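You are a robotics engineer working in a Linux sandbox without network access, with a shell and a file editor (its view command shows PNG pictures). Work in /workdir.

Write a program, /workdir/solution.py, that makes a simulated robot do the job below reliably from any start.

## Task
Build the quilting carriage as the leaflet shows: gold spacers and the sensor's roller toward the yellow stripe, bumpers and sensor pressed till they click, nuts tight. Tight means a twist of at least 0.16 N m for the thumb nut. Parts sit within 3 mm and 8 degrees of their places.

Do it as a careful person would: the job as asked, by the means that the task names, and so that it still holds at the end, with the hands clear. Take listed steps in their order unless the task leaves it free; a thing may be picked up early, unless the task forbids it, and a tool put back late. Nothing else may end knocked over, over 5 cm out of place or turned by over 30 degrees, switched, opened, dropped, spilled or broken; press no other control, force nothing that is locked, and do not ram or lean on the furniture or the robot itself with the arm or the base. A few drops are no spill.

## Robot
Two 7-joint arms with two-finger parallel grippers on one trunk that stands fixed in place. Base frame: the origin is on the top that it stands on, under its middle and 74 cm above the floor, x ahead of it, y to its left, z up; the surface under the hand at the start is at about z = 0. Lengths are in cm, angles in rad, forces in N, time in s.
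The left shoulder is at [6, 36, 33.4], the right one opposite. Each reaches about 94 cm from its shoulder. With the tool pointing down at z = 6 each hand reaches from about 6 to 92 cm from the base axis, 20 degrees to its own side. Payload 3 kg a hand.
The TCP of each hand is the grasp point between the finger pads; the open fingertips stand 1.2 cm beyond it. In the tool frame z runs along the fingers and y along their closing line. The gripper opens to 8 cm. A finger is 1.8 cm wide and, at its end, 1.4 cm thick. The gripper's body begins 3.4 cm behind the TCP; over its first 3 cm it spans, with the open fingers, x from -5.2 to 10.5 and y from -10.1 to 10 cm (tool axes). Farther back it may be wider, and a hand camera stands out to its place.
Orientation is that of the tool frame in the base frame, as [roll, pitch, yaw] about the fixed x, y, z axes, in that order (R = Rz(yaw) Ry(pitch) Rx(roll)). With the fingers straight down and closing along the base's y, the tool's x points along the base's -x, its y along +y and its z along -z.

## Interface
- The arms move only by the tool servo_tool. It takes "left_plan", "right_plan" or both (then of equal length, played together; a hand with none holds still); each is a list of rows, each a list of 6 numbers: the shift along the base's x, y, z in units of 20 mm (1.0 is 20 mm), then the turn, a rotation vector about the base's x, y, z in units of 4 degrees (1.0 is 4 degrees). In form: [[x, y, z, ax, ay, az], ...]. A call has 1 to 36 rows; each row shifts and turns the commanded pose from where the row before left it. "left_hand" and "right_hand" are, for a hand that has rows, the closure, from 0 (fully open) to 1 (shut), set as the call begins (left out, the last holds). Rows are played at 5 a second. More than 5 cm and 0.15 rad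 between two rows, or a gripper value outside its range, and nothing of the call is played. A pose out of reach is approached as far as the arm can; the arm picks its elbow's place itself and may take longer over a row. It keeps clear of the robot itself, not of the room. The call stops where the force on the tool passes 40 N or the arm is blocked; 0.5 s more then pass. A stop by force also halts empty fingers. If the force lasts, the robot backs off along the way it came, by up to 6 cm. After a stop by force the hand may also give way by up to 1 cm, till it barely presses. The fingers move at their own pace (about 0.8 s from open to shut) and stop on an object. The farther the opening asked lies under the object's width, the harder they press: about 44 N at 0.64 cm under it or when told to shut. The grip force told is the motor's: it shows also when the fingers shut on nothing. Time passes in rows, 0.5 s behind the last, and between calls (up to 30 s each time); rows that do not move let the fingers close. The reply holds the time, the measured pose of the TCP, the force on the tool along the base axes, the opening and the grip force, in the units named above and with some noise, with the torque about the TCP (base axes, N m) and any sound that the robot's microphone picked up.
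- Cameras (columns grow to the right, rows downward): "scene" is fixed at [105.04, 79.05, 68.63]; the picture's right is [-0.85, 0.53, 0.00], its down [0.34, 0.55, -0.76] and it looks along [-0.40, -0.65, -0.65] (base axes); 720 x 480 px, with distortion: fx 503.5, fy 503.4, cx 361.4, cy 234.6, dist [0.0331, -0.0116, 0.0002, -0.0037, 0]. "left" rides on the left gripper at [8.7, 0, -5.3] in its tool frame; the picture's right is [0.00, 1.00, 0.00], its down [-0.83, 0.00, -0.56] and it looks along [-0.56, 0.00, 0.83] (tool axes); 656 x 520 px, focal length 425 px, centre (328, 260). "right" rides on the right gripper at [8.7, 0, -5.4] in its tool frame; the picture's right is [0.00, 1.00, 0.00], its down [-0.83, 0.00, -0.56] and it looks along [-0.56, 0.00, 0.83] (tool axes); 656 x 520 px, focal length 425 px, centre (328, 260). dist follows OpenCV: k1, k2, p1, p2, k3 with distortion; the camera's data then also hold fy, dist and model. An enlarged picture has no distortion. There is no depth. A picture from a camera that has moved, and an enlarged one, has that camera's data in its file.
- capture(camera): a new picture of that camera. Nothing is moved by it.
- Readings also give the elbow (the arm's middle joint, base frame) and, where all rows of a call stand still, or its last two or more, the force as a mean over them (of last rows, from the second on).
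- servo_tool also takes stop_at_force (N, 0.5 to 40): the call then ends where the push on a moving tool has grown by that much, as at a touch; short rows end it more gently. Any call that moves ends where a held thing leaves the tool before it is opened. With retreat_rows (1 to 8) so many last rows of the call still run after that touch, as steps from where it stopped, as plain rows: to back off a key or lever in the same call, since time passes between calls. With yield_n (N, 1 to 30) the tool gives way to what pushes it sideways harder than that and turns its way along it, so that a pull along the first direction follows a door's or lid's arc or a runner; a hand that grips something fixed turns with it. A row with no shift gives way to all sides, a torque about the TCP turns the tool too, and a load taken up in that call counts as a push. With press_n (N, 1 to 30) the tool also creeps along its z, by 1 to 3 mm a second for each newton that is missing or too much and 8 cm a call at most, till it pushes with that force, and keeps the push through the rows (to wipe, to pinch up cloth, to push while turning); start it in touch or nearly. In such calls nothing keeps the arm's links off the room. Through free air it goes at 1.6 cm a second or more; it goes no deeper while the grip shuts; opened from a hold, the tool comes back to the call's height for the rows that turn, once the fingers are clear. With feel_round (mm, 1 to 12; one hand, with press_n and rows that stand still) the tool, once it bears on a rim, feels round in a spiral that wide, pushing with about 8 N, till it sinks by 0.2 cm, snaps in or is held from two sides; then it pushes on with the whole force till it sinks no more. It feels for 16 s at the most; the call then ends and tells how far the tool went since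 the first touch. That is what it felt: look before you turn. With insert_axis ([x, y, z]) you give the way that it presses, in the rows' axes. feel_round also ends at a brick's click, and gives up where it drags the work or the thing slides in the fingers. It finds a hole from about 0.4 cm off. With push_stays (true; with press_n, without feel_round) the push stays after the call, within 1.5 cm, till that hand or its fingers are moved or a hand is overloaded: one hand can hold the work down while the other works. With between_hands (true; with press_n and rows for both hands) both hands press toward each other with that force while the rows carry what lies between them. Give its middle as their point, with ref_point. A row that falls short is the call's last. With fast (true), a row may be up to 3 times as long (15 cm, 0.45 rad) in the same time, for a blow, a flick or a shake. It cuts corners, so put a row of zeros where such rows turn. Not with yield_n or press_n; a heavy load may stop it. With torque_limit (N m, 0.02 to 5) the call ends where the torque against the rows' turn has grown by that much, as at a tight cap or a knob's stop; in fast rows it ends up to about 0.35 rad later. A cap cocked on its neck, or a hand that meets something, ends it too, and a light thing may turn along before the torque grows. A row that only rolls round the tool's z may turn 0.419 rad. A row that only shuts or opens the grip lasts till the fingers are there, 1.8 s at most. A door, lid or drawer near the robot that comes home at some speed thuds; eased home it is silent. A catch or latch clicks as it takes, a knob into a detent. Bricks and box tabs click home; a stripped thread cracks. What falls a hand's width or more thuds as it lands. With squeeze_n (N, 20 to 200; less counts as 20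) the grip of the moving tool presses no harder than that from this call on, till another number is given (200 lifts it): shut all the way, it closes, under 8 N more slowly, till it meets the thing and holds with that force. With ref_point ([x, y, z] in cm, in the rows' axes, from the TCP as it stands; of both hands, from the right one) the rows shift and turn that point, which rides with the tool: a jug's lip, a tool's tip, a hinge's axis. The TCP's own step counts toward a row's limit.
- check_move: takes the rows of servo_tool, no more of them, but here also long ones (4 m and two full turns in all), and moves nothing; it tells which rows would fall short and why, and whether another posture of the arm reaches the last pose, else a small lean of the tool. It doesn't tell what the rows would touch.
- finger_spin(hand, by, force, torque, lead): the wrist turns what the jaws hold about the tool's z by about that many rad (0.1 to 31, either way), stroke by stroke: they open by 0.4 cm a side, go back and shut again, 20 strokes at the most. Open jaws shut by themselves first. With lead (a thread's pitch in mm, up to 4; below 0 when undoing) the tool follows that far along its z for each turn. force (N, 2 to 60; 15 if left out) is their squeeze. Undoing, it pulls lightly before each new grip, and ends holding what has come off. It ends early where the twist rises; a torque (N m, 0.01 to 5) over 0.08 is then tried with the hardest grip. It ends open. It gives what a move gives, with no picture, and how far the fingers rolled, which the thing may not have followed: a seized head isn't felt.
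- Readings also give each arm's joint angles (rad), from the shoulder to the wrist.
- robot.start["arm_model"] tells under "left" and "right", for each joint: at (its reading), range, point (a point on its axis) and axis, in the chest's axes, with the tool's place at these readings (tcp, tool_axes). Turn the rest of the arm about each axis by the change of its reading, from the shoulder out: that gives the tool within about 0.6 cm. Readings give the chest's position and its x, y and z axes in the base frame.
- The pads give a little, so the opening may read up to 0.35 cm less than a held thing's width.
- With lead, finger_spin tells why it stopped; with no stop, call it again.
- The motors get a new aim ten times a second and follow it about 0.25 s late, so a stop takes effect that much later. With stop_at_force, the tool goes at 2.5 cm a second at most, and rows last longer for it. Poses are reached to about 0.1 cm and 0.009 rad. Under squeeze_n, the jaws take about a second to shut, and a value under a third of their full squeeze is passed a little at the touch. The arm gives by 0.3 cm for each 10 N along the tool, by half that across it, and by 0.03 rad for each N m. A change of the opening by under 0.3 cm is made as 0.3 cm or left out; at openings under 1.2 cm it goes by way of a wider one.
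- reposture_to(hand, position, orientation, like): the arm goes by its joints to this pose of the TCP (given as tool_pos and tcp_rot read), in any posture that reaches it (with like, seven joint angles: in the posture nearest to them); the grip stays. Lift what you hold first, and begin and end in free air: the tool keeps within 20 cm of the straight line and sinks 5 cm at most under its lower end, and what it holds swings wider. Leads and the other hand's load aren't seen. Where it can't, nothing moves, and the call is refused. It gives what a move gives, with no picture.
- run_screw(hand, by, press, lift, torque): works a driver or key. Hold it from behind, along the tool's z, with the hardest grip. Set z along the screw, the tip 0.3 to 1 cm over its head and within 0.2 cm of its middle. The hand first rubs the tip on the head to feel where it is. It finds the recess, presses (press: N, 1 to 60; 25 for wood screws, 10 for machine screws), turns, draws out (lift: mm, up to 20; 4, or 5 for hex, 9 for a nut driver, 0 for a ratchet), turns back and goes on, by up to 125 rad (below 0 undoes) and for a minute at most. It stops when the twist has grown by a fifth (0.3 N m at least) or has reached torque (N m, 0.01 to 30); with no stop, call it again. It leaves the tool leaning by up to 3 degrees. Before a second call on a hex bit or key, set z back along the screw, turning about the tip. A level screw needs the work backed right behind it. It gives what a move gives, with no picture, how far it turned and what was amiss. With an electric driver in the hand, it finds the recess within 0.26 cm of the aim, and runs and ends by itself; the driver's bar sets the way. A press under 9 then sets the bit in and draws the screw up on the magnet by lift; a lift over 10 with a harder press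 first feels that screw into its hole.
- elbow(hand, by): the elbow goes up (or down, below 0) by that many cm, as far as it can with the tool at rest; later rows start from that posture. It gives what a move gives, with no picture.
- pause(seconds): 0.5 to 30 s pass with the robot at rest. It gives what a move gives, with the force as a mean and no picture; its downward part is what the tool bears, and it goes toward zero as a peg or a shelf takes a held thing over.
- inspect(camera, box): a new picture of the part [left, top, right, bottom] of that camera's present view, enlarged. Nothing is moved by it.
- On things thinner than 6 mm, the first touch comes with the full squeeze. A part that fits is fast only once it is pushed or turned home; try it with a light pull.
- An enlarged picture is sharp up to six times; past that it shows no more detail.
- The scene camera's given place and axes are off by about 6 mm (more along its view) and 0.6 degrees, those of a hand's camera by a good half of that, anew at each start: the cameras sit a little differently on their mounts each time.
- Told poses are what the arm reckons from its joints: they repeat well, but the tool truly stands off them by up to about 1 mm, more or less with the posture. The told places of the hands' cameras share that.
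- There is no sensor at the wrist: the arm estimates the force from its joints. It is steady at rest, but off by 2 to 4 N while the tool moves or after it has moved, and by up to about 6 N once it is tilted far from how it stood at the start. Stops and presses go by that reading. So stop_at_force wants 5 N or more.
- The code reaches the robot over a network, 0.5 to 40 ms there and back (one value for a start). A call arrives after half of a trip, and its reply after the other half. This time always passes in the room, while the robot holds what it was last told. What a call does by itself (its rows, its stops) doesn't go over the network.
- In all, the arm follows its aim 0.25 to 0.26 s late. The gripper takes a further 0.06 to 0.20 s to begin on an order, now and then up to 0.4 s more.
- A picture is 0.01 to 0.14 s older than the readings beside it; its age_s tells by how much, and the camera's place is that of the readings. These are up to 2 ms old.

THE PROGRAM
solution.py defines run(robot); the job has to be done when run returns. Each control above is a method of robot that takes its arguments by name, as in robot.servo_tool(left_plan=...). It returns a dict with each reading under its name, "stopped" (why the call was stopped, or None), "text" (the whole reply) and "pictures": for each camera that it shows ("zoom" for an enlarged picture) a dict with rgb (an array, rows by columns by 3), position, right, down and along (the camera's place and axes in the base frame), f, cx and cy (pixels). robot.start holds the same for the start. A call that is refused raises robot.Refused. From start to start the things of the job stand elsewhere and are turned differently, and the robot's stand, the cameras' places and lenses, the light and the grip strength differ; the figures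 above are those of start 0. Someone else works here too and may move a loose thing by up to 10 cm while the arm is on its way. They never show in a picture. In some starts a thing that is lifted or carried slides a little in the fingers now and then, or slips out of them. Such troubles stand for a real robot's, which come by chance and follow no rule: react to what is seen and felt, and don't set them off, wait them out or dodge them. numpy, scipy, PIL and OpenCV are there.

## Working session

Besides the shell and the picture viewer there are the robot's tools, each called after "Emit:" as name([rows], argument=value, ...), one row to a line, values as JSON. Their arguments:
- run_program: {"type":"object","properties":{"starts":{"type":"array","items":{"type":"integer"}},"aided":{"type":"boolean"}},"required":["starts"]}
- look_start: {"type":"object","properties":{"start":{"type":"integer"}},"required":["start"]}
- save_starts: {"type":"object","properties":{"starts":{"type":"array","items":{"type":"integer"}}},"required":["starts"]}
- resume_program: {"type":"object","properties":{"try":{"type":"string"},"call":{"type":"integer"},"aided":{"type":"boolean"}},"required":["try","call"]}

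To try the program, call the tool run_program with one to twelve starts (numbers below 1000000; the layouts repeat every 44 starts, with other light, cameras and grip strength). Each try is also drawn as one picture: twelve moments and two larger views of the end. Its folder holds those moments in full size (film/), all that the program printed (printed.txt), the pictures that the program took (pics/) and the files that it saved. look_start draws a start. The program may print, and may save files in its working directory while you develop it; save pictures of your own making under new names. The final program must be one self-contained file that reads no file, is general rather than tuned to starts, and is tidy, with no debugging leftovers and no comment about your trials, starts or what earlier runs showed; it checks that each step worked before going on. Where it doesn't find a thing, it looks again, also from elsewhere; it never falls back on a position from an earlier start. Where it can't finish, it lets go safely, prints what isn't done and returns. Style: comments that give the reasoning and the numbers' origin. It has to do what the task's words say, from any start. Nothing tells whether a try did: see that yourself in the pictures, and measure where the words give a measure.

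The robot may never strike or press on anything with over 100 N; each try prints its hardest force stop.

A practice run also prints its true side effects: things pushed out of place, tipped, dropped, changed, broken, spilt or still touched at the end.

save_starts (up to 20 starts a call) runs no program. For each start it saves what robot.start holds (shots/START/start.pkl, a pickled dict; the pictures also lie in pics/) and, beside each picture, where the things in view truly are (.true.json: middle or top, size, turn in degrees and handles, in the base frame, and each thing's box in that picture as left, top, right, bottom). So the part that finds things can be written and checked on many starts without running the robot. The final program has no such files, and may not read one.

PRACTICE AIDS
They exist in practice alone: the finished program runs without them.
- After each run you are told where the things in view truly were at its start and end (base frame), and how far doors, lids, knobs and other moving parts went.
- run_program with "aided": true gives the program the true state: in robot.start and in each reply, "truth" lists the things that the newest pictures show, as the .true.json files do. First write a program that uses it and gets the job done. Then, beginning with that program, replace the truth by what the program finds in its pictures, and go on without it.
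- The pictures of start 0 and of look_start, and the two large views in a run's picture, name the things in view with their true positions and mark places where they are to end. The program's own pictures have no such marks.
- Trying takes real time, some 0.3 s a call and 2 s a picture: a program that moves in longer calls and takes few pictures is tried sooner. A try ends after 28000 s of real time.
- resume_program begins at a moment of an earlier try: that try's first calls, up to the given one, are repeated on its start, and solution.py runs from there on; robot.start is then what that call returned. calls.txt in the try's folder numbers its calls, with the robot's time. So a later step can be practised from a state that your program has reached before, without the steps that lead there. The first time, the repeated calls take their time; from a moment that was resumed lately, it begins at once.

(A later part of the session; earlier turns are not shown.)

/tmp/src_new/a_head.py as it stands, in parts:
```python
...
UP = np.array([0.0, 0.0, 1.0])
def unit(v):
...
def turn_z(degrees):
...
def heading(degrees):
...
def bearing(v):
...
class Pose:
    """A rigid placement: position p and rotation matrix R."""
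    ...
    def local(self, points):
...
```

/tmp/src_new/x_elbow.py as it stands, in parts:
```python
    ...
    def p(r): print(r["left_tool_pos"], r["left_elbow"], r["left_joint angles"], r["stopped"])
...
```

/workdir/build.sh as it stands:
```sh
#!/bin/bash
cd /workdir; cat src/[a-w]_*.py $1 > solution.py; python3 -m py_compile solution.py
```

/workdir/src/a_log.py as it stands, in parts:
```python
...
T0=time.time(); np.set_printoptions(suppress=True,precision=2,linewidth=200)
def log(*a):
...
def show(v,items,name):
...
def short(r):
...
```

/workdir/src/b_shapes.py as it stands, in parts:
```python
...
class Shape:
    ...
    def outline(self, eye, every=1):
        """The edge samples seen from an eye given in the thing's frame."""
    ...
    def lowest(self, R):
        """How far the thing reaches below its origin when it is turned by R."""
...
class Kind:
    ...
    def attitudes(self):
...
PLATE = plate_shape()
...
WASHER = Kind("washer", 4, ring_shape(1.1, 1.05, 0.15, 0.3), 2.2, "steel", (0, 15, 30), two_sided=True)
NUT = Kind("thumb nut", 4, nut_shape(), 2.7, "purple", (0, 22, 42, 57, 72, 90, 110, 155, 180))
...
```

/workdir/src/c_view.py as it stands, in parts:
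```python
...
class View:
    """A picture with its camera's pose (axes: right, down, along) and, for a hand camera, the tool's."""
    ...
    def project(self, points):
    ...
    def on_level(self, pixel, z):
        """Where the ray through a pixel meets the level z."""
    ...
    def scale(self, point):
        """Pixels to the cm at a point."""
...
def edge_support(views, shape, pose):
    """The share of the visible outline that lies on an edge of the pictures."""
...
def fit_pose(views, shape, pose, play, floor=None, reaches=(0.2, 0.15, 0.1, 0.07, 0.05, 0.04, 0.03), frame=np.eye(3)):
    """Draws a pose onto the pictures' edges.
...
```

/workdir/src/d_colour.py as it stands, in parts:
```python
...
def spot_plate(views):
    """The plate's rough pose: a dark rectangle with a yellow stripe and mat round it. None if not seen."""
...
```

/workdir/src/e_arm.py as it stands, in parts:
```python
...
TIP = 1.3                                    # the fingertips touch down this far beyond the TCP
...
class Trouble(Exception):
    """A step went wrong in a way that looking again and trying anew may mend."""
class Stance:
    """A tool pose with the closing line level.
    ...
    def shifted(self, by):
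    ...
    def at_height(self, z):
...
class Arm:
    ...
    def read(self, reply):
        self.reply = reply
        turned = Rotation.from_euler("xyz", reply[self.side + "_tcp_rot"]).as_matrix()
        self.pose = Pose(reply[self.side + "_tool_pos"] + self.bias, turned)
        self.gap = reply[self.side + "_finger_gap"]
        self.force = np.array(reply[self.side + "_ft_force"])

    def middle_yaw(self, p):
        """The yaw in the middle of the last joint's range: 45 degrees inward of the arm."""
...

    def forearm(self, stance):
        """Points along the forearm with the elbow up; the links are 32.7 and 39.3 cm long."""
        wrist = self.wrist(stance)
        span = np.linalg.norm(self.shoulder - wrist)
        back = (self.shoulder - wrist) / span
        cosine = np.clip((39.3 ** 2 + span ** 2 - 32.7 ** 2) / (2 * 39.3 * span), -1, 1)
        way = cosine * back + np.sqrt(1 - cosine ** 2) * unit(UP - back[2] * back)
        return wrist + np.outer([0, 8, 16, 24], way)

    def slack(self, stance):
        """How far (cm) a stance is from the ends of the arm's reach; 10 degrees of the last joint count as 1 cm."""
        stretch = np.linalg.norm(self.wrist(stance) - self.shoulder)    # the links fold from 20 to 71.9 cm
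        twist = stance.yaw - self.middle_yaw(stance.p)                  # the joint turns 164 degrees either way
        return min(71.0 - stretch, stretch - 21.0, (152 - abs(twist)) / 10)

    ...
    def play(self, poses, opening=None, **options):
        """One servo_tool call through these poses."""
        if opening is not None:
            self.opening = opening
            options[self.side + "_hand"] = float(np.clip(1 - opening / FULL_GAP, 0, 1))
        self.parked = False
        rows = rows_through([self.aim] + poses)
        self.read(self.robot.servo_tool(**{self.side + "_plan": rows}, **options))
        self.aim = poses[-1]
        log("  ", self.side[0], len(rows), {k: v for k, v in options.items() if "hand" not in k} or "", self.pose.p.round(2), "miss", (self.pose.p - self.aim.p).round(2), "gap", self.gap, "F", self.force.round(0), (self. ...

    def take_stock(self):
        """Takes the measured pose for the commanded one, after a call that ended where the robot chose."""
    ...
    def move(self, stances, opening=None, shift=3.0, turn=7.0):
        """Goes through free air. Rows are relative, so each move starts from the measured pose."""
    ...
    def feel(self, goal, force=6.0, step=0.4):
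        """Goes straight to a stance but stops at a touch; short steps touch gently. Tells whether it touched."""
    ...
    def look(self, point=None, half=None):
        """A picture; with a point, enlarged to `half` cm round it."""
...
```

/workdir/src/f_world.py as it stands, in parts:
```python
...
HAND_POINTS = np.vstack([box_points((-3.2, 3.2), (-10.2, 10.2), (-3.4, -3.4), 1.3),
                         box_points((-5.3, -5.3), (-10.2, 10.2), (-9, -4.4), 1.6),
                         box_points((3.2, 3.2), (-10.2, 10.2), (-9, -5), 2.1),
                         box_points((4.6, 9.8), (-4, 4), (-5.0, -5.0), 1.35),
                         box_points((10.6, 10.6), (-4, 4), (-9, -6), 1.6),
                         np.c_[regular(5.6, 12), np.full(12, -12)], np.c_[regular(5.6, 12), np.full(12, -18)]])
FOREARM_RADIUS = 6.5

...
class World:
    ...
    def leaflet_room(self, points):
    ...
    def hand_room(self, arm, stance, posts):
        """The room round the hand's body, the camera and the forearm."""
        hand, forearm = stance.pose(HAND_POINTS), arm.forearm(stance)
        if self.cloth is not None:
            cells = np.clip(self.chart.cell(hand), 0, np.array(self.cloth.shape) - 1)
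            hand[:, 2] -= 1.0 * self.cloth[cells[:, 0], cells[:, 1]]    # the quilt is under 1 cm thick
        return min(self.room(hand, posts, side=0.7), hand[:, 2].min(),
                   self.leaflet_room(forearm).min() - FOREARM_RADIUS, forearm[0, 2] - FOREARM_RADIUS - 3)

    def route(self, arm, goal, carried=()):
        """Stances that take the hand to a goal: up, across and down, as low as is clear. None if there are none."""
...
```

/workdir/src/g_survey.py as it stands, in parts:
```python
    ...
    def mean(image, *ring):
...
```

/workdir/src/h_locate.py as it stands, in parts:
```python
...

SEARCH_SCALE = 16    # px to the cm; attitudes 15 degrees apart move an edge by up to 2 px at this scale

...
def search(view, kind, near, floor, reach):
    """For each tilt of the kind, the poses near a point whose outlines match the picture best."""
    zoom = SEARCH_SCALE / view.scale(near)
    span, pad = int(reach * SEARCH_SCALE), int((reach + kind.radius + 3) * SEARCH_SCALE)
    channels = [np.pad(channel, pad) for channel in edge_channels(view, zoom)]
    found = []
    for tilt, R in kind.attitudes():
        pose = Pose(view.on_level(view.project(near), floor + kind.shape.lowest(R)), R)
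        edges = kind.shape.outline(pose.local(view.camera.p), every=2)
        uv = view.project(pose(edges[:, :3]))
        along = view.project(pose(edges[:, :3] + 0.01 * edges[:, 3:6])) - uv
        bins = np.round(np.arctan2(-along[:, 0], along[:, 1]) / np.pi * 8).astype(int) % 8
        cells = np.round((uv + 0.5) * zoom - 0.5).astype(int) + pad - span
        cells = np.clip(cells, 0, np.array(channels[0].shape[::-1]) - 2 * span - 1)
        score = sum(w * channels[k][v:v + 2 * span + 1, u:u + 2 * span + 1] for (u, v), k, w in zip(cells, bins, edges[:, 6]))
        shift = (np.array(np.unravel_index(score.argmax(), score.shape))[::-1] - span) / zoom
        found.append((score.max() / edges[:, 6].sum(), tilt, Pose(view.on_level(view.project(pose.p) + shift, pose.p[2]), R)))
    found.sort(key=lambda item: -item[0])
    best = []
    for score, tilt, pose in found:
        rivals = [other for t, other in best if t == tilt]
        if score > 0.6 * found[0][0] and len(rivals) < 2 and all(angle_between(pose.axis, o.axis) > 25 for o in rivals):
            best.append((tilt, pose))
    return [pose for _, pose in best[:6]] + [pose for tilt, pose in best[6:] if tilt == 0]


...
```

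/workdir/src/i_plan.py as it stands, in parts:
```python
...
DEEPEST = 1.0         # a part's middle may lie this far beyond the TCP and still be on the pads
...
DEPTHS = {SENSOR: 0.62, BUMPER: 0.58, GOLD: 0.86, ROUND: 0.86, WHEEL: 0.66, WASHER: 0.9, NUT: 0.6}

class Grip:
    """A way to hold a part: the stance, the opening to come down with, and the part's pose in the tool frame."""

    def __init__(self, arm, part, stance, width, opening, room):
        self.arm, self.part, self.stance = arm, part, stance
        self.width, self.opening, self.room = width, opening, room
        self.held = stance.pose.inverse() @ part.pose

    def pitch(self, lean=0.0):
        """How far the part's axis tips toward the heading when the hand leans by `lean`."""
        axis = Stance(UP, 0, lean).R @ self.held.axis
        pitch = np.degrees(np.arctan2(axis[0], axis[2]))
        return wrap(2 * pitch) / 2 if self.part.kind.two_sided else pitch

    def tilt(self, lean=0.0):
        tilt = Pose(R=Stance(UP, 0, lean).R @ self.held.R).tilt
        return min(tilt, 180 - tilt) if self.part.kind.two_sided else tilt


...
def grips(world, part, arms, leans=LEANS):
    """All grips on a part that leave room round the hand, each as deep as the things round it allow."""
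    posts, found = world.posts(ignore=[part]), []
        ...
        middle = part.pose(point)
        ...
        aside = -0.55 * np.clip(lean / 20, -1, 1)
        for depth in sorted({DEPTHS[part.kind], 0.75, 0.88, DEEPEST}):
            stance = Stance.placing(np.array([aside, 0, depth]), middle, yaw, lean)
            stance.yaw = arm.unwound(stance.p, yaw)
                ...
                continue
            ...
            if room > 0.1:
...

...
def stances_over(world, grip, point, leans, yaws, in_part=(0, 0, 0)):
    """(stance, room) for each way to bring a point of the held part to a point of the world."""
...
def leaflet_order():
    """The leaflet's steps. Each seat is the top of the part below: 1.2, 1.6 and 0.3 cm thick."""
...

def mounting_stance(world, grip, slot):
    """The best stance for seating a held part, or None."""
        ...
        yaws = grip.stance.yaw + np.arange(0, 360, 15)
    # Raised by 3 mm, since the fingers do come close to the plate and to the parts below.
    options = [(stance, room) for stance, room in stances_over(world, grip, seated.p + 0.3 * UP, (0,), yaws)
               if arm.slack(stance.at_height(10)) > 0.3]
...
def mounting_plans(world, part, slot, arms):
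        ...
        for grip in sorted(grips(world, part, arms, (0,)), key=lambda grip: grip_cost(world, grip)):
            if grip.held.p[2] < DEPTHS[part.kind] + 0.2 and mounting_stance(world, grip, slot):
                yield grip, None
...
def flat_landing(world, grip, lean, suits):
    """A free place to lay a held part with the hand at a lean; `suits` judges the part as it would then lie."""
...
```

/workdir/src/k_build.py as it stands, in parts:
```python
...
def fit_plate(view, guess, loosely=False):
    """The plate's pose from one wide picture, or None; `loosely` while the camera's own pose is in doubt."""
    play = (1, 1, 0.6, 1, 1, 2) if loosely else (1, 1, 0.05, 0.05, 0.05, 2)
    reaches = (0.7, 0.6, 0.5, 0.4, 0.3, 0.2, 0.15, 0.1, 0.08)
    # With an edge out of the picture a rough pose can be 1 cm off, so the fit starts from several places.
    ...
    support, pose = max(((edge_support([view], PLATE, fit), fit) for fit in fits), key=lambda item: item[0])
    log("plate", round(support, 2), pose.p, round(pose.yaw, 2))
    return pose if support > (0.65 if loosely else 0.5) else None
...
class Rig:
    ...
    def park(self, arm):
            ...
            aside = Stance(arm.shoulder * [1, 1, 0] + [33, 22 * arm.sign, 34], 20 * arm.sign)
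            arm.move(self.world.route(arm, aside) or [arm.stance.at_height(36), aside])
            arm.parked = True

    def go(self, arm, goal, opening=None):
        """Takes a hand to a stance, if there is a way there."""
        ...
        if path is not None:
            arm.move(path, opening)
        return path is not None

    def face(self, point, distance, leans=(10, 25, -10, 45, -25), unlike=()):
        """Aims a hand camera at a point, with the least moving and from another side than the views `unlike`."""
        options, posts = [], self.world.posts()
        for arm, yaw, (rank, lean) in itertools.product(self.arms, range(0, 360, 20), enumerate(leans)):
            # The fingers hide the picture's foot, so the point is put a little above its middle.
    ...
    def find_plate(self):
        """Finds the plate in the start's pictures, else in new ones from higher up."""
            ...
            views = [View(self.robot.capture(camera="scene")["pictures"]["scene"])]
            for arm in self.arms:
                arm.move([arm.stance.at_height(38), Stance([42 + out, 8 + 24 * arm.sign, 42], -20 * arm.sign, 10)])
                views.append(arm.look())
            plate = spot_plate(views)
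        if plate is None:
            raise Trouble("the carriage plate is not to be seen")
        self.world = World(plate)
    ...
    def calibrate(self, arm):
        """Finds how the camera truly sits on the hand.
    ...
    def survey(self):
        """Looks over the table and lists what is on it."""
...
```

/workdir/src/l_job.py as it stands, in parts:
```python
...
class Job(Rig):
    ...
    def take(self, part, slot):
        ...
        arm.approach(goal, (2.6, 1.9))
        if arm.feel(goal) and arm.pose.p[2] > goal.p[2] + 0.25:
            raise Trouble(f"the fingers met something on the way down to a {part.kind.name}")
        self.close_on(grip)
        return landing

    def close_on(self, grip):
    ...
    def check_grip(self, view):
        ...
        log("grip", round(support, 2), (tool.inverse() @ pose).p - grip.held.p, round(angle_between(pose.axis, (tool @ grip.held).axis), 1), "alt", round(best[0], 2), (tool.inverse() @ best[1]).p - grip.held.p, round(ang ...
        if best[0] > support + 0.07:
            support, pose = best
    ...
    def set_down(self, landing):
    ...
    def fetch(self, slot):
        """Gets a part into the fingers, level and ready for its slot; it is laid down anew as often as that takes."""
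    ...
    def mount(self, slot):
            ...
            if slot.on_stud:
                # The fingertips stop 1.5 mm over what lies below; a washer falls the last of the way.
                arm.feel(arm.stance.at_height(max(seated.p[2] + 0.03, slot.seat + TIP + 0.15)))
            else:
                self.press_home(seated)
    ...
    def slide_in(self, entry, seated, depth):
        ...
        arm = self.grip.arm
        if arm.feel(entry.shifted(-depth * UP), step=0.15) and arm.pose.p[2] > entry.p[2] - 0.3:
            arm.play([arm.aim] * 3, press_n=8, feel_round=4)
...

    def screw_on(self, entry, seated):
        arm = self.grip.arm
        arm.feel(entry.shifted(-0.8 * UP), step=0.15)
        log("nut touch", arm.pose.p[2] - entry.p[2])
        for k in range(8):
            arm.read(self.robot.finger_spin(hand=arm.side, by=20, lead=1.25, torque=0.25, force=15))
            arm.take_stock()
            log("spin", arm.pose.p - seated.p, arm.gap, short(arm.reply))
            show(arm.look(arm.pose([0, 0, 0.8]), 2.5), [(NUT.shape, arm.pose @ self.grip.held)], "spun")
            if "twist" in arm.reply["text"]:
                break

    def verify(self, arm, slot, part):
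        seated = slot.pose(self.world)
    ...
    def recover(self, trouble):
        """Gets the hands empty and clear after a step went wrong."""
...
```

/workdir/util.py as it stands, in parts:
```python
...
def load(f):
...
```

Emit:
resume_program(try="015_start25", call=154)

```text
start 25: the program ran to its end; ended at 204 s after 7 calls; force stops 0; side effects: none; picture: runs/016_start25/film.png
truly, at the start (base frame, cm): carriage plate middle [55.9, 15.0, 2.5], turned 90.0 degrees; hexagonal spacer middle [50.1, -11.7, 1.4], turned -132.0 degrees; steel washer middle [64.4, 34.5, 2.2], turned 90.0 degrees; grooved wheel middle [53.2, -20.4, 1.6], turned 95.0 degrees; hexagonal spacer middle [32.8, -13.3, 0.6], turned -112.0 degrees; grooved wheel middle [56.7, -33.9, 0.8], turned 11.0 degrees; steel washer middle [58.8, 34.5, 2.2], turned 90.0 degrees; round spacer middle [70.4, -19.3, 1.0], turned -66.0 degrees; steel washer middle [53.2, 34.5, 2.2], turned 90.0 degrees; grooved wheel middle [63.4, -24.6, 1.3], turned 15.0 degrees; round spacer middle [47.3, -19.6, 1.4], turned 161.0 degrees; grooved wheel middle [70.8, 13.1, 0.8], turned -5.0 degrees; steel washer middle [47.6, 34.5, 2.2], turned 90.0 degrees; thumb nut middle [69.8, 42.1, 1.3], turned -90.0 degrees; stitch sensor middle [50.9, 47.3, 2.2], turned 90.0 degrees; thumb nut middle [58.8, 40.3, 2.0], turned 90.0 degrees
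truly, at the end (base frame, cm): carriage plate middle [55.8, 14.9, 2.5], turned 90.0 degrees; hexagonal spacer middle [50.1, -11.7, 1.4], turned -132.0 degrees; steel washer middle [64.4, 34.5, 2.2], turned 90.0 degrees; grooved wheel middle [53.2, -20.4, 1.6], turned 95.0 degrees; hexagonal spacer middle [32.8, -13.3, 0.6], turned -112.0 degrees; grooved wheel middle [56.7, -33.9, 0.8], turned 11.0 degrees; steel washer middle [58.8, 34.5, 2.2], turned 90.0 degrees; round spacer middle [70.4, -19.3, 1.0], turned -66.0 degrees; steel washer middle [53.2, 34.5, 2.2], turned 90.0 degrees; grooved wheel middle [63.4, -24.6, 1.3], turned 15.0 degrees; round spacer middle [47.3, -19.6, 1.4], turned 161.0 degrees; grooved wheel middle [70.8, 13.1, 0.8], turned -5.0 degrees; steel washer middle [47.6, 34.5, 2.2], turned 90.0 degrees; thumb nut middle [69.8, 42.1, 1.3], turned -90.0 degrees; stitch sensor middle [56.9, 15.0, 2.0], turned 91.0 degrees; thumb nut middle [58.8, 40.3, 2.0], turned 90.0 degrees
['stopped', 'text', 'time_s', 'left_tool_pos', 'left_tcp_rot', 'left_ft_force', 'left_moment', 'left_finger_gap', 'left_gripper_force', 'left_joint angles', 'left_elbow', 'right_tool_pos', 'right_tcp_rot', 'right_ft_force', 'right_moment', 'right_finger_gap', 'right_gripper_force', 'right_joint angles', 'right_elbow', "left joints allow a turn about the tool's z of", 'chest position', 'chest axes', 'pictures', 'arm_model']
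[58.3, -9.76, 4.3] [19.4, 6.42, 36.4] [-1.77, -1.354, 2.058, 1.203, 0.988, 1.407, -0.716] None
[58.27, -9.84, 7.33] [19.0, 6.39, 38.01] [-1.752, -1.311, 2.032, 1.222, 0.967, 1.44, -0.721] None
[58.28, -9.75, 7.26] [22.1, 9.18, 42.8] [-1.943, -1.079, 2.445, 1.255, 0.545, 1.267, -0.572] None
['time_s: 191.4', 'left_tool_pos: [58.28, -9.75, 7.26]', 'left_tcp_rot: [3.14, -0.262, 2.082]', 'left_ft_force: [1.7, 0.3, -0.4]', 'left_moment: [0.0, 0.18, 0.17]', 'left_finger_gap: 3.09', 'left_gripper_force: 0.1', 'left_joint angles: [-1.943, -1.079, 2.445, 1.255, 0.545, 1.267, -0.572]', 'left_elbow: [22.1, 9.18, 42.8]']
[58.31, -9.74, 7.28] [24.02, 11.0, 44.29] [-2.07, -1.002, 2.655, 1.267, 0.344, 1.216, -0.483] None
['time_s: 192.4', 'left_tool_pos: [58.31, -9.74, 7.28]', 'left_tcp_rot: [3.14, -0.262, 2.082]', 'left_ft_force: [1.5, 1.1, -1.0]', 'left_moment: [-0.06, 0.14, 0.16]', 'left_finger_gap: 3.09', 'left_gripper_force: 0.1', 'left_joint angles: [-2.07, -1.002, 2.655, 1.267, 0.344, 1.216, -0.483]', 'left_elbow: [24.02, 11.0, 44.29]', 'left hand out of reach, approached as far as the arm can: row 1']
[58.31, -9.76, 7.3] [25.11, 12.1, 44.91] [-2.147, -0.97, 2.772, 1.272, 0.236, 1.199, -0.433] None
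['time_s: 193.4', 'left_tool_pos: [58.31, -9.76, 7.3]', 'left_tcp_rot: [3.14, -0.262, 2.084]', 'left_ft_force: [0.8, 0.4, -0.2]', 'left_moment: [0.03, 0.06, 0.16]', 'left_finger_gap: 3.09', 'left_gripper_force: 0.0', 'left_joint angles: [-2.147, -0.97, 2.772, 1.272, 0.236, 1.199, -0.433]', 'left_elbow: [25.11, 12.1, 44.91]', 'left hand out of reach, approached as far as the arm can: row 1']
[58.31, -9.68, 4.26] [24.9, 11.1, 42.91] [-2.114, -1.04, 2.717, 1.253, 0.309, 1.171, -0.463] None
[58.33, 44.24, 14.31] [26.81, 22.61, 54.7] [-2.265, -0.723, 2.018, 2.04, 0.702, 1.171, -0.438] None
[58.27, -9.73, 14.26] [21.51, 10.2, 46.1] [-1.927, -0.974, 2.41, 1.258, 0.503, 1.367, -0.565] None
```

```bash
cd /workdir && python3 - <<'E'
import re
def sub(f,a,b,n=1):
    s=open('src/'+f).read(); assert s.count(a)>=1,(f,a); open('src/'+f,'w').write(s.replace(a,b) if n==0 else s.replace(a,b,n))
# ---- arm
sub('e_arm.py','''        self.force = np.array(reply[self.side + "_ft_force"])
''','''        self.force = np.array(reply[self.side + "_ft_force"])
        self.joints, self.elbow = reply[self.side + "_joint angles"], reply[self.side + "_elbow"]
''')
s=open('src/e_arm.py').read()
a=s.index('    def forearm(self'); b=s.index('    def slack(self')
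s=s[:a]+'''    def links(self, stance):
        """Points from the wrist to the elbow (the fifth) and up the upper arm; the links are 39.3 and 32.7 cm long."""
        wrist = self.wrist(stance)
        span = np.linalg.norm(self.shoulder - wrist)
        back = (self.shoulder - wrist) / span
        cosine = np.clip((39.3 ** 2 + span ** 2 - 32.7 ** 2) / (2 * 39.3 * span), -1, 1)
        elbow = wrist + 39.3 * (cosine * back + np.sqrt(1 - cosine ** 2) * unit(UP - back[2] * back))
        return np.vstack([np.linspace(wrist, elbow, 5), np.linspace(elbow, self.shoulder, 5)[1:-1]])

    @property
    def sag(self):
        """How far the elbow is under the top of its circle, where `links` takes it to be."""
        return self.links(self.stance)[4, 2] - self.elbow[2]

    def lift_elbow(self):
        self.read(self.robot.elbow(hand=self.side, by=float(self.sag)))
        self.aim = self.pose
        log("ELBOW", self.side, self.sag, self.joints)

    def unwind(self):
        """Goes to the same pose with the third and fifth joints at 0, which puts the elbow on top."""
        out = np.radians(bearing(self.pose.p - self.shoulder))
        like = [-self.sign * out, 0.1, 0, 2.0, 0, 1.1, self.sign * (np.radians(self.stance.yaw) - out)]
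        try:
            self.read(self.robot.reposture_to(hand=self.side, position=self.reply[self.side + "_tool_pos"],
                                              orientation=self.reply[self.side + "_tcp_rot"], like=[float(q) for q in like]))
        except self.robot.Refused as refusal:
            print(f"the {self.side} arm keeps its posture: {refusal}")
        self.take_stock()
        log("UNWIND", self.side, self.sag, self.joints, self.reply["time_s"])

'''+s[b:]
s=s.replace('''"F", self.force.round(0), ''','''"q3", round(self.joints[2], 1), "sag", round(self.links(Stance(self.pose.p, bearing(self.pose.R[:, 1]) - 90, np.degrees(np.arcsin(-self.pose.axis @ heading(bearing(self.pose.R[:, 1]) - 90)))))[4, 2] - self.elbow[2]), ''')
open('src/e_arm.py','w').write(s)
sub('f_world.py','''        """The room round the hand's body, the camera and the forearm."""
        hand, forearm = stance.pose(HAND_POINTS), arm.forearm(stance)''','''        """The room round the hand's body, the camera and the arm."""
        hand, links = stance.pose(HAND_POINTS), arm.links(stance)''')
sub('f_world.py','''self.leaflet_room(forearm).min() - FOREARM_RADIUS, forearm[0, 2] - FOREARM_RADIUS - 3)''','''self.leaflet_room(links).min() - LINK_RADIUS, links[0, 2] - LINK_RADIUS - 3)''')
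sub('f_world.py','FOREARM_RADIUS = 6.5','LINK_RADIUS = 6.5')
sub('k_build.py','''            arm.move(self.world.route(arm, aside) or [arm.stance.at_height(36), aside])
''','''            arm.move(self.world.route(arm, aside) or [arm.stance.at_height(36), aside])
            if abs(arm.joints[2]) > 0.4:
                arm.unwind()
''')
sub('k_build.py','''            arm.move(path, opening)
        return''','''            arm.move(path, opening)
            if arm.sag > 4:
                arm.lift_elbow()
        return''')
sub('k_build.py','''        options, posts = [], self.world.posts()
''','''        for arm in self.arms:
            # Long travel winds up the third joint, and that swings the elbow down toward the leaflet.
            if abs(arm.joints[2]) > 1.0:
                self.park(arm)
        options, posts = [], self.world.posts()
''')
# ---- edge search shared by parts and plate
s=open('src/h_locate.py').read()
a=s.index('SEARCH_SCALE = 16'); b=s.index('    found.sort(key=lambda item: -item[0])')
s=s[:a]+'''class EdgeSearch:
    """Slides outlines over a picture, to get within the 3 mm from which `fit_pose` finds its way."""

    SCALE = 16    # px to the cm; attitudes 15 degrees apart move an edge by up to 2 px at this scale

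    def __init__(self, view, near, reach):
        self.view, self.zoom, self.span = view, self.SCALE / view.scale(near), int(reach * self.SCALE)
        small = cv2.resize(view.smooth, None, fx=self.zoom, fy=self.zoom, interpolation=cv2.INTER_AREA)
        small = cv2.GaussianBlur(small, (0, 0), 0.5)
        dx, dy = (cv2.Sobel(small, -1, k, 1 - k) / 8 / (small.mean(2, keepdims=True) + 20) for k in (1, 0))
        xx, xy, yy = (dx * dx).sum(2), (dx * dy).sum(2), (dy * dy).sum(2)
        strength, direction = np.clip((np.sqrt(xx + yy) - 0.03) / 0.12, 0, 1), np.arctan2(2 * xy, xx - yy) / 2
        # The edges are sorted into eight directions. What lies far outside the picture falls on the empty margin.
        self.margin = 2 * self.span + 1
        self.channels = [np.pad(cv2.GaussianBlur(strength * np.cos(direction - k * np.pi / 8) ** 8, (0, 0), 0.7), self.margin)
                         for k in range(8)]

    def slide(self, shape, pose):
        """The best level shift of a pose: (score, pose)."""
        view, span, size = self.view, self.span, 2 * self.span + 1
        edges = shape.outline(pose.local(view.camera.p), every=2)
        uv = view.project(pose(edges[:, :3]))
        along = view.project(pose(edges[:, :3] + 0.01 * edges[:, 3:6])) - uv
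        bins = np.round(np.arctan2(-along[:, 0], along[:, 1]) / np.pi * 8).astype(int) % 8
        cells = np.round((uv + 0.5) * self.zoom - 0.5).astype(int) + self.margin - span
        cells = np.clip(cells, 0, np.array(self.channels[0].shape[::-1]) - size)
        score = sum(w * self.channels[k][v:v + size, u:u + size] for (u, v), k, w in zip(cells, bins, edges[:, 6]))
        shift = (np.array(np.unravel_index(score.argmax(), score.shape))[::-1] - span) / self.zoom
        return score.max() / edges[:, 6].sum(), Pose(view.on_level(view.project(pose.p) + shift, pose.p[2]), pose.R)


def best_fit(view, shape, starts, play, **options):
    """The best of the fits from several starting poses: (support, pose)."""
    fits = [fit_pose([view], shape, start, play, **options) for start in starts]
    return max(((edge_support([view], shape, fit), fit) for fit in fits), key=lambda item: item[0])


def search(view, kind, near, floor, reach):
    """For each tilt of the kind, the poses near a point whose outlines match the picture best."""
    edges, found = EdgeSearch(view, near, reach), []
    for tilt, R in kind.attitudes():
        score, pose = edges.slide(kind.shape, Pose(view.on_level(view.project(near), floor + kind.shape.lowest(R)), R))
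        found.append((score, tilt, pose))
'''+s[b:]
open('src/h_locate.py','w').write(s)
s=open('src/k_build.py').read()
a=s.index('    reaches = (0.7'); b=s.index('    log("plate"')
s=s[:a]+'''    edges = EdgeSearch(view, guess.p, 2.0)
    starts = [edges.slide(PLATE, rough @ Pose(z * UP, turn_z(turn))) for rough in (guess, spot_plate([view])) if rough is not None
              for z in ((-0.6, 0, 0.6) if loosely else (0,)) for turn in (-3, -1.5, 0, 1.5, 3)]
    starts = [pose for _, pose in sorted(starts, key=lambda item: -item[0])[:5]]
    support, pose = best_fit(view, PLATE, starts, play, reaches=(0.4, 0.4, 0.3, 0.3, 0.2, 0.15, 0.1, 0.08))
'''+s[b:]
open('src/k_build.py','w').write(s)
E
cat > t9.py <<'E'
from tools import *
import tools
from util import load
tools.log=print
for run in ('015_start7','015_start44','015_start25'):
  g=None
  for f in sorted(glob.glob(f'runs/{run}/pics/0[0-5]*_[lr]*.png'))[2:14]:
    v=View(load(f)); t=time.time()
    g0=spot_plate([v]) or g
    if g0 is None: continue
    print(f[-22:],end=' '); g=fit_plate(v,g0.shifted([0.6,-0.5,0]),True) or g
print(time.time()-t)
E
python3 t9.py
```

```text
rt7/pics/005_right.png plate 0.83 [56.407 13.873  0.346] -0.07
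rt7/pics/009_right.png plate 0.86 [56.172 14.343  0.345] -0.21
rt7/pics/012_right.png plate 0.92 [55.692 14.131  0.293] -0.13
rt7/pics/016_right.png plate 0.92 [55.845 13.663  0.303] -0.1
rt7/pics/019_right.png plate 0.86 [55.781 13.614  0.183] -0.01
t44/pics/006_right.png plate 0.87 [55.897 14.482 -0.474] -0.14
t44/pics/009_right.png plate 0.84 [55.541 13.944 -0.476] -0.08
t44/pics/013_right.png plate 0.89 [56.049 13.539 -0.417] -0.05
t44/pics/016_right.png plate 0.94 [56.489 14.041 -0.474] -0.04
t44/pics/020_right.png plate 0.91 [56.593 14.137 -0.245] -0.1
rt44/pics/028_left.png plate 0.89 [56.109 14.312 -0.334] -0.05
rt44/pics/031_left.png plate 0.92 [56.363 13.896 -0.344] -0.01
rt44/pics/035_left.png plate 0.96 [55.943 13.584 -0.36 ] -0.01
rt44/pics/038_left.png plate 0.93 [55.606 14.002 -0.335] -0.01
rt44/pics/042_left.png plate 0.95 [55.752 13.943 -0.453] -0.01
rt44/pics/045_left.png plate 0.89 [55.534 14.005 -0.226] -0.02
rt44/pics/049_left.png plate 0.54 [55.835 13.966 -0.304] -0.39
t25/pics/005_right.png plate 0.89 [55.961 14.957 -0.014] 0.07
t25/pics/009_right.png plate 0.87 [55.843 15.047 -0.036] 0.02
t25/pics/012_right.png plate 0.91 [55.753 14.933 -0.032] 0.05
t25/pics/016_right.png plate 0.95 [55.864 14.859 -0.057] 0.06
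t25/pics/019_right.png plate 0.91 [55.897 14.839 -0.042] 0.08
rt25/pics/027_left.png plate 0.89 [56.185 15.336 -0.559] 0.33
rt25/pics/030_left.png plate 0.91 [56.285 14.678 -0.573] 0.32
rt25/pics/034_left.png plate 0.96 [55.595 14.516 -0.607] 0.35
rt25/pics/037_left.png plate 0.92 [55.435 15.134 -0.601] 0.33
rt25/pics/041_left.png plate 0.94 [55.604 15.082 -0.718] 0.25
rt25/pics/044_left.png plate 0.91 [55.304 15.186 -0.428] 0.36
rt25/pics/048_left.png plate 0.54 [55.203 14.299 -0.892] -0.73
1.3404197692871094
```

```bash
cd /workdir && cat > ed.py <<'E'
def sub(f,a,b,n=1):
    s=open('/workdir/src/'+f).read(); assert s.count(a)>=1,(f,a); open('/workdir/src/'+f,'w').write(s.replace(a,b) if n==0 else s.replace(a,b,n))
def between(f,a,b,new):
    s=open('/workdir/src/'+f).read(); i=s.index(a); j=s.index(b,i+1) if b else len(s); open('/workdir/src/'+f,'w').write(s[:i]+new+s[j:])
E
python3 - <<'E'
from ed import *
sub('i_plan.py','''        for depth in sorted({DEPTHS[part.kind], 0.75, 0.88, DEEPEST}):
''','''        for depth in sorted({DEPTHS[part.kind], 0.75, 0.88, DEEPEST}) + [FLAT_DEPTH] * (part.kind is WASHER and lean == 0):
''')
sub('i_plan.py','''

class Grip:''','''FLAT_DEPTH = TIP + 0.05    # a washer that lies flat is planned for from here; the fingertips then feel for the floor


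class Grip:''')
sub('i_plan.py','''    # Raised by 3 mm, since the fingers do come close to the plate and to the parts below.
    options = [(stance, room) for stance, room in stances_over(world, grip, seated.p + 0.3 * UP, (0,), yaws)''','''    # Tried a little high, since the fingers do come close to the plate and to the parts below.
    raised = release_height(grip, slot) + 0.2 - (seated.p[2] + grip.held.p[2])
    options = [(stance, room) for stance, room in stances_over(world, grip, seated.p + raised * UP, (0,), yaws)''')
sub('i_plan.py','''def mounting_stance(''','''def release_height(grip, slot):
    """The TCP's height for letting go. The fingertips stop 1.5 mm over the seat, so a washer falls the last of the way."""
    return max(slot.seat + slot.kind.shoulder + grip.held.p[2] + 0.03, slot.seat + TIP + 0.15)


def mounting_stance(''')
sub('i_plan.py','''            if grip.held.p[2] < DEPTHS[part.kind] + 0.2 and mounting_stance''','''            if (grip.held.p[2] < DEPTHS[part.kind] + 0.2 or part.kind is WASHER) and mounting_stance''')
sub('l_job.py','''        if arm.feel(goal) and arm.pose.p[2] > goal.p[2] + 0.25:
            raise Trouble(f"the fingers met something on the way down to a {part.kind.name}")
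''','''        if arm.feel(goal) and arm.pose.p[2] > goal.p[2] + 0.25:
            raise Trouble(f"the fingers met something on the way down to a {part.kind.name}")
        if grip.held.p[2] > DEEPEST + 0.1:
            arm.feel(goal.shifted(-0.8 * UP), step=0.1)
''')
sub('l_job.py','''                # The fingertips stop 1.5 mm over what lies below; a washer falls the last of the way.
                arm.feel(arm.stance.at_height(max(seated.p[2] + 0.03, slot.seat + TIP + 0.15)))
''','''                arm.feel(arm.stance.at_height(release_height(grip, slot)))
''')
sub('l_job.py','''        if arm.feel(entry.shifted(-depth * UP), step=0.15) and''','''        # Chamfers pull the part in from 1.5 mm off, which takes about 10 N against the arm's give.
        if arm.feel(entry.shifted(-depth * UP), 12, step=0.15) and''')
sub('l_job.py','if best[0] > support + 0.07:','if best[0] > support + 0.15:')
between('l_job.py','    def screw_on(','    def verify(','''    def screw_on(self, entry, seated):
        arm = self.grip.arm
        arm.feel(entry.shifted(-0.8 * UP), step=0.15)
        log("nut touch", arm.pose.p[2] - entry.p[2])
        for k in range(6):
            arm.read(self.robot.finger_spin(hand=arm.side, by=20, lead=1.25, torque=0.25, force=15))
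            arm.take_stock()
            log("spin", arm.pose.p - seated.p, round(arm.stance.yaw), arm.gap, short(arm.reply)[0], arm.reply["time_s"], arm.reply[arm.side + "_moment"], arm.force)
            show(arm.look(arm.pose([0, 0, 0.8]), 2.5), [(NUT.shape, arm.pose @ self.grip.held)], "spun")
            if "twist" in arm.reply["text"]:
                break

''')
E
cat > src/x_nut.py <<'E'

def run(robot):
    job = Job(robot)
    job.find_plate()
    for arm in job.arms[::-1]:
        job.calibrate(arm)
    job.survey()
    order = leaflet_order()
    for k, slot in enumerate([order[i] for i in (3, 7, 11, 15, 6, 10, 14, 18)]):
        for attempt in range(3):
            try:
                log("=====", slot, job.arms[0].reply["time_s"], round(time.time() - T0))
                if slot.kind is WASHER and attempt == 0:
                    job.fetch(slot)
                    part = job.grip.part
                    job.set_down(flat_landing(job.world, job.grip, 0, lambda rest: True))
                    part.failures = -5
                job.fetch(slot)
                job.mount(slot)
                break
            except Trouble as trouble:
                log("TROUBLE", trouble)
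                job.recover(trouble)
        else:
            return
E
./build.sh src/x_nut.py
```

```text
(no output)
```

Emit:
run_program(starts=[44,7])

```text
start 44: the program ran to its end; ended at 725 s after 387 calls; force stops 0; side effects: none; picture: runs/017_start44/film.png
truly, at the start (base frame, cm): carriage plate middle [56.0, 14.0, 2.5], turned 90.0 degrees; hexagonal spacer middle [42.2, 14.7, 0.6], turned -71.0 degrees; steel washer middle [64.2, 33.7, 2.2], turned 87.0 degrees; grooved wheel middle [51.0, -21.0, 1.6], turned 90.0 degrees; hexagonal spacer middle [63.0, -22.1, 1.4], turned 141.0 degrees; grooved wheel middle [70.8, 4.1, 0.8], turned -47.0 degrees; steel washer middle [58.6, 34.0, 2.2], turned 87.0 degrees; round spacer middle [69.1, -23.0, 0.9], turned 84.0 degrees; steel washer middle [53.0, 34.2, 2.2], turned 87.0 degrees; grooved wheel middle [53.6, -32.5, 0.8], turned 52.0 degrees; round spacer middle [59.8, -12.5, 1.4], turned -15.0 degrees; grooved wheel middle [47.8, -3.8, 1.6], turned 157.0 degrees; steel washer middle [47.4, 34.5, 2.2], turned 87.0 degrees; thumb nut middle [42.6, 37.3, 0.8], turned -53.0 degrees; stitch sensor middle [51.3, 47.1, 2.2], turned 87.0 degrees; thumb nut middle [58.9, 39.8, 2.0], turned 87.0 degrees
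truly, at the end (base frame, cm): carriage plate middle [55.2, 14.5, 2.5], turned 89.0 degrees; hexagonal spacer middle [45.7, 15.9, 0.6], turned -63.0 degrees; steel washer middle [60.8, 21.9, 4.0], turned 66.0 degrees; grooved wheel middle [51.0, -21.0, 1.6], turned 90.0 degrees; hexagonal spacer middle [60.8, 21.9, 1.6], turned 149.0 degrees; grooved wheel middle [60.8, 21.9, 3.0], turned -48.0 degrees; steel washer middle [58.6, 34.0, 2.2], turned 87.0 degrees; round spacer middle [69.1, -23.0, 0.9], turned 84.0 degrees; steel washer middle [49.6, 7.1, 4.0], turned 99.0 degrees; grooved wheel middle [53.6, -32.5, 0.8], turned 52.0 degrees; round spacer middle [49.6, 7.1, 1.6], turned -27.0 degrees; grooved wheel middle [49.6, 7.1, 3.0], turned 154.0 degrees; steel washer middle [47.4, 34.5, 2.2], turned 87.0 degrees; thumb nut middle [49.6, 7.1, 5.0], turned -116.0 degrees; stitch sensor middle [51.3, 47.1, 2.2], turned 87.0 degrees; thumb nut middle [60.8, 21.9, 5.0], turned 72.0 degrees

start 7: the program crashed; ended at 458 s after 290 calls; force stops 0; side effects: carriage wheel1 is still touched; picture: runs/017_start7/film.png
truly, at the start (base frame, cm): carriage plate middle [56.0, 14.0, 2.5], turned 90.0 degrees; hexagonal spacer middle [42.2, 5.0, 0.6], turned 154.0 degrees; steel washer middle [64.4, 34.5, 2.2], turned 90.0 degrees; grooved wheel middle [51.0, -21.0, 1.6], turned 90.0 degrees; hexagonal spacer middle [71.3, 13.5, 0.6], turned 57.0 degrees; grooved wheel middle [32.3, -10.5, 0.8], turned 154.0 degrees; steel washer middle [58.8, 34.5, 2.2], turned 90.0 degrees; round spacer middle [41.8, 16.9, 0.6], turned -50.0 degrees; steel washer middle [53.2, 34.5, 2.2], turned 90.0 degrees; grooved wheel middle [71.8, -3.5, 0.8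], turned 148.0 degrees; round spacer middle [40.0, 10.0, 0.6], turned 134.0 degrees; grooved wheel middle [67.8, -12.6, 1.6], turned 133.0 degrees; steel washer middle [47.6, 34.5, 2.2], turned 90.0 degrees; thumb nut middle [42.1, 33.8, 0.8], turned 137.0 degrees; stitch sensor middle [50.9, 47.3, 2.2], turned 90.0 degrees; thumb nut middle [58.8, 40.3, 2.0], turned 90.0 degrees
truly, at the end (base frame, cm): carriage plate middle [55.7, 14.2, 2.5], turned 91.0 degrees; hexagonal spacer middle [42.2, 5.0, 0.6], turned 154.0 degrees; steel washer middle [64.4, 34.5, 2.2], turned 90.0 degrees; grooved wheel middle [51.0, -21.0, 1.6], turned 90.0 degrees; hexagonal spacer middle [61.0, 21.8, 1.6], turned 54.0 degrees; grooved wheel middle [32.3, -10.5, 8.2], turned 154.0 degrees; steel washer middle [61.0, 21.8, 4.0], turned 107.0 degrees; round spacer middle [41.8, 16.9, 0.6], turned -50.0 degrees; steel washer middle [53.2, 34.5, 2.2], turned 90.0 degrees; grooved wheel middle [61.0, 21.9, 3.0], turned 150.0 degrees; round spacer middle [50.4, 6.5, 1.6], turned 133.0 degrees; grooved wheel middle [67.8, -12.6, 1.6], turned 133.0 degrees; steel washer middle [47.6, 34.5, 2.2], turned 90.0 degrees; thumb nut middle [42.1, 33.8, 0.8], turned 137.0 degrees; stitch sensor middle [50.9, 47.3, 2.2], turned 90.0 degrees; thumb nut middle [61.0, 21.8, 5.0], turned 179.0 degrees
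Traceback (most recent call last):
  File "solution.py", line 1902, in run
    job.fetch(slot)
    ~~~~~~~~~^^^^^^
  File "solution.py", line 1759, in fetch
    self.set_down(landing)
    ~~~~~~~~~~~~~^^^^^^^^^
  File "solution.py", line 1725, in set_down
    raise Trouble("there is no way to the place for setting a part down")
<run_path>.Trouble: there is no way to the place for setting a part down

During handling of the above exception, another exception occurred:

Traceback (most recent call last):
  File "solution.py", line 1907, in run
    job.recover(trouble)
    ~~~~~~~~~~~^^^^^^^^^
  File "solution.py", line 1851, in recover
    self.set_down(flat_landing(self.world, grip, lean, lambda rest: True))
    ~~~~~~~~~~~~~^^^^^^^^^^^^^^^^^^^^^^^^^^^^^^^^^^^^^^^^^^^^^^^^^^^^^^^^^
  File "solution.py", line 1725, in set_down
    raise Trouble("there is no way to the place for setting a part down")
<run_path>.Trouble: there is no way to the place for setting a part down
```

```bash
cd /workdir && cat > lg.sh <<'E'
#!/bin/bash
grep -v "^   [lr] \|^    \[v\|^plate\|^leaflet\|^survey\|^look\|^sight\|^grip" runs/$1/log.txt | cut -c1-${2:-200}
E
chmod +x lg.sh; ./lg.sh 017_start44 420; echo; ./lg.sh 017_start7 420
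```

```text
calib [-0.28  0.47 -0.17 -0.    0.   -0.   56.01 14.02 -0.01  0.06  0.   -0.  ] 2.03 5
ELBOW left 0.5304311463010549 [0.075, 0.55, 0.377, 1.721, -0.169, 1.225, -2.955]
calib [-0.1  -0.13 -0.46 -0.    0.   -0.   55.99 13.95 -0.04  0.01  0.   -0.  ] 2.07 6
===== gold spacer at (5.5, 7.5) on the plate 75.2 172
plan left [42.14 14.62  1.46] -161 0.0 3.2 0.75 None
TROUBLE the left arm fell short: stopped in row 6 (left hand): the held thing left the tool; the commanded pose is now the measured one
UNWIND left 0.019068856300719972 [-0.569, -0.473, -0.014, 2.531, -0.012, 1.082, -0.227] 116.6
===== gold spacer at (5.5, 7.5) on the plate 132.5 318
TROUBLE the fingers cannot get at a gold spacer
===== gold spacer at (5.5, 7.5) on the plate 132.5 332
plan right [ 63.07 -22.09   2.26] -9 0.0 3.2 0.19 (array([ 51.49, -10.99,   2.33]), 0, 1.0, 1, None)
plan left [ 51.44 -11.04   2.26] -60 0.0 3.2 0.19 None
VERIFY gold spacer at (5.5, 7.5) on the plate 0.88 [ 0.02 -0.08  0.05] 0.4
===== wheel at (5.5, 7.5) on the plate 200.6 468
plan left [70.88  3.97  1.46] -75 0.0 6.0 0.46 None
VERIFY wheel at (5.5, 7.5) on the plate 0.84 [ 0.   -0.11  0.03] 0.5
===== washer at (5.5, 7.5) on the plate 225.7 536
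plan left [64.21 33.58  3.05] -45 0.0 3.4000000000000004 0.58 None
plan left [33.93 46.58  1.5 ] -45 0.0 3.4000000000000004 1.3 None
VERIFY washer at (5.5, 7.5) on the plate 0.9 [-0.01 -0.04  0.14] 1.2
===== thumb nut at (5.5, 7.5) on the plate 272.9 667
plan left [58.87 39.68  2.85] -45 0.0 3.9000000000000004 0.38 None
nut touch -0.18835787574609242
spin [-0.33  0.24  0.45] 119 3.95 ['fingers rolled: 18.85', 'strokes: 7'] 355.1 [0.09, -0.03, 0.05] [ 1.1 -0.6  0. ]
spin [-0.49  0.38  0.24] 119 3.95 ['fingers rolled: 15.708', 'strokes: 6'] 416.8 [0.1, -0.06, 0.09] [-0.3 -0.6 -0.4]
spin [-0.49  0.37  0.13] -180 3.95 ['fingers rolled: 2.356', 'strokes: 3', 'stopped: the twist at the wrist rose to the torque asked for'] 441.9 [0.05, -0.04, 0.05] [ 0.6 -0.1 -0.7]
VERIFY thumb nut at (5.5, 7.5) on the plate 0.31 [-0.01  0.06  0.63] 0.5
===== round spacer at (-5.5, -7.5) on the plate 445.5 1240
plan left [ 59.8  -12.54   2.26] -180 0.0 3.2 0.19 None
VERIFY round spacer at (-5.5, -7.5) on the plate 0.87 [-0.06 -0.    0.04] 1.0
===== wheel at (-5.5, -7.5) on the plate 472.6 1320
plan left [47.74 -3.84  2.26] -180 0.0 6.0 0.19 None
VERIFY wheel at (-5.5, -7.5) on the plate 0.89 [-0.11 -0.02  0.01] 0.3
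===== washer at (-5.5, -7.5) on the plate 497.4 1390
plan left [52.98 34.17  3.05] -135 0.0 3.4000000000000004 0.58 None
plan left [ 56.52 -10.98   2.3 ] -120 0.0 3.4000000000000004 0.23 None
VERIFY washer at (-5.5, -7.5) on the plate 0.89 [-0.12  0.02  0.02] 0.8
===== thumb nut at (-5.5, -7.5) on the plate 546.4 1528
plan left [42.59 37.22  1.66] -15 0.0 3.3000000000000003 0.18 None
nut touch -0.1532059753440853
spin [-0.37  0.4   0.62] 94 4.06 ['fingers rolled: 19.024', 'strokes: 7'] 634.0 [0.12, 0.02, 0.13] [ 0.9 -0.5 -1.1]
spin [-0.69  0.58  0.37] 93 3.95 ['fingers rolled: 15.708', 'strokes: 6'] 696.3 [-0.07, -0.07, 0.07] [0.8 0.  0.1]
spin [-0.78  0.59  0.32] -190 3.95 ['fingers rolled: 2.374', 'strokes: 3', 'stopped: the twist at the wrist rose to the torque asked for'] 720.9 [-0.03, 0.04, 0.07] [0.4 0.5 0. ]
VERIFY thumb nut at (-5.5, -7.5) on the plate 0.33 [-0.01  0.01  0.33] 0.6

calib [-0.23 -0.37  0.06  0.    0.    0.   56.03 13.99  0.03 -0.02 -0.   -0.  ] 1.9 5
ELBOW left 0.6359085583864541 [-0.297, 0.304, 0.714, 2.22, -0.309, 0.71, -2.838]
calib [-0.3   0.   -0.16 -0.   -0.    0.   55.99 13.95 -0.02 -0.02  0.   -0.  ] 3.08 6
===== gold spacer at (5.5, 7.5) on the plate 75.0 173
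ELBOW left 0.505521641355962 [0.03, 0.606, 0.335, 1.861, -0.442, 0.576, -2.494]
plan left [71.22 13.45  1.46] -153 0.0 3.2 0.51 None
TROUBLE a gold spacer has been moved
===== gold spacer at (5.5, 7.5) on the plate 115.9 266
plan left [69.6  22.39  1.46] -170 0.0 3.2 0.76 None
(['the left tool went since the first touch: [-0.09, 0.07, -0.89]', 'stopped in row 3 (left hand): it sank and bears again, or is held from two sides; the commanded pose is now the measured one'], ['stopped', 'the left tool went since the first touch', 'stopped in row 3 (left hand)'])
VERIFY gold spacer at (5.5, 7.5) on the plate 0.87 [-0.01 -0.03  0.01] 0.2
===== wheel at (5.5, 7.5) on the plate 147.7 346
plan left [71.71 -3.58  1.46] -165 0.0 6.0 2.08 None
VERIFY wheel at (5.5, 7.5) on the plate 0.88 [-0.01 -0.01 -0.02] 0.3
===== washer at (5.5, 7.5) on the plate 174.9 418
plan left [58.75 34.38  3.05] -135 0.0 3.4000000000000004 0.58 None
plan left [ 56.53 -10.99   2.3 ] -120 0.0 3.4000000000000004 0.23 None
VERIFY washer at (5.5, 7.5) on the plate 0.89 [ 0.01 -0.06  0.02] 0.8
===== thumb nut at (5.5, 7.5) on the plate 223.7 551
plan left [58.77 40.2   2.85] -150 0.0 3.9000000000000004 0.38 None
nut touch -0.15084282736276133
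spin [-0.21  0.18  0.56] 120 4.12 ['fingers rolled: 18.85', 'strokes: 7'] 306.7 [0.08, 0.25, -0.06] [-0.4  0.2 -0.3]
spin [-0.45  0.37  0.32] 119 4.12 ['fingers rolled: 15.708', 'strokes: 6'] 366.3 [0.07, 0.17, -0.06] [0.5 0.2 1. ]
spin [-0.48  0.28  0.25] -76 4.06 ['fingers rolled: 3.211', 'strokes: 4', 'stopped: the twist at the wrist rose to the torque asked for'] 399.2 [0.03, 0.24, -0.04] [ 0.  -0.1  0.3]
VERIFY thumb nut at (5.5, 7.5) on the plate 0.2 [-0.03 -0.01  0.58] 0.5
===== round spacer at (-5.5, -7.5) on the plate 402.7 1113
plan left [40.02  9.84  1.46] -180 0.0 3.2 0.58 None
VERIFY round spacer at (-5.5, -7.5) on the plate 0.79 [-0.08 -0.01  0.1 ] 1.4
===== wheel at (-5.5, -7.5) on the plate 430.1 1188
plan right [ 32.21 -10.45   1.63] 90 -15.0 6.0 0.24 (array([ 51.44, -10.82,   2.52]), 90, -14.0, 1, None)
TROUBLE there is no way to the place for setting a part down
```

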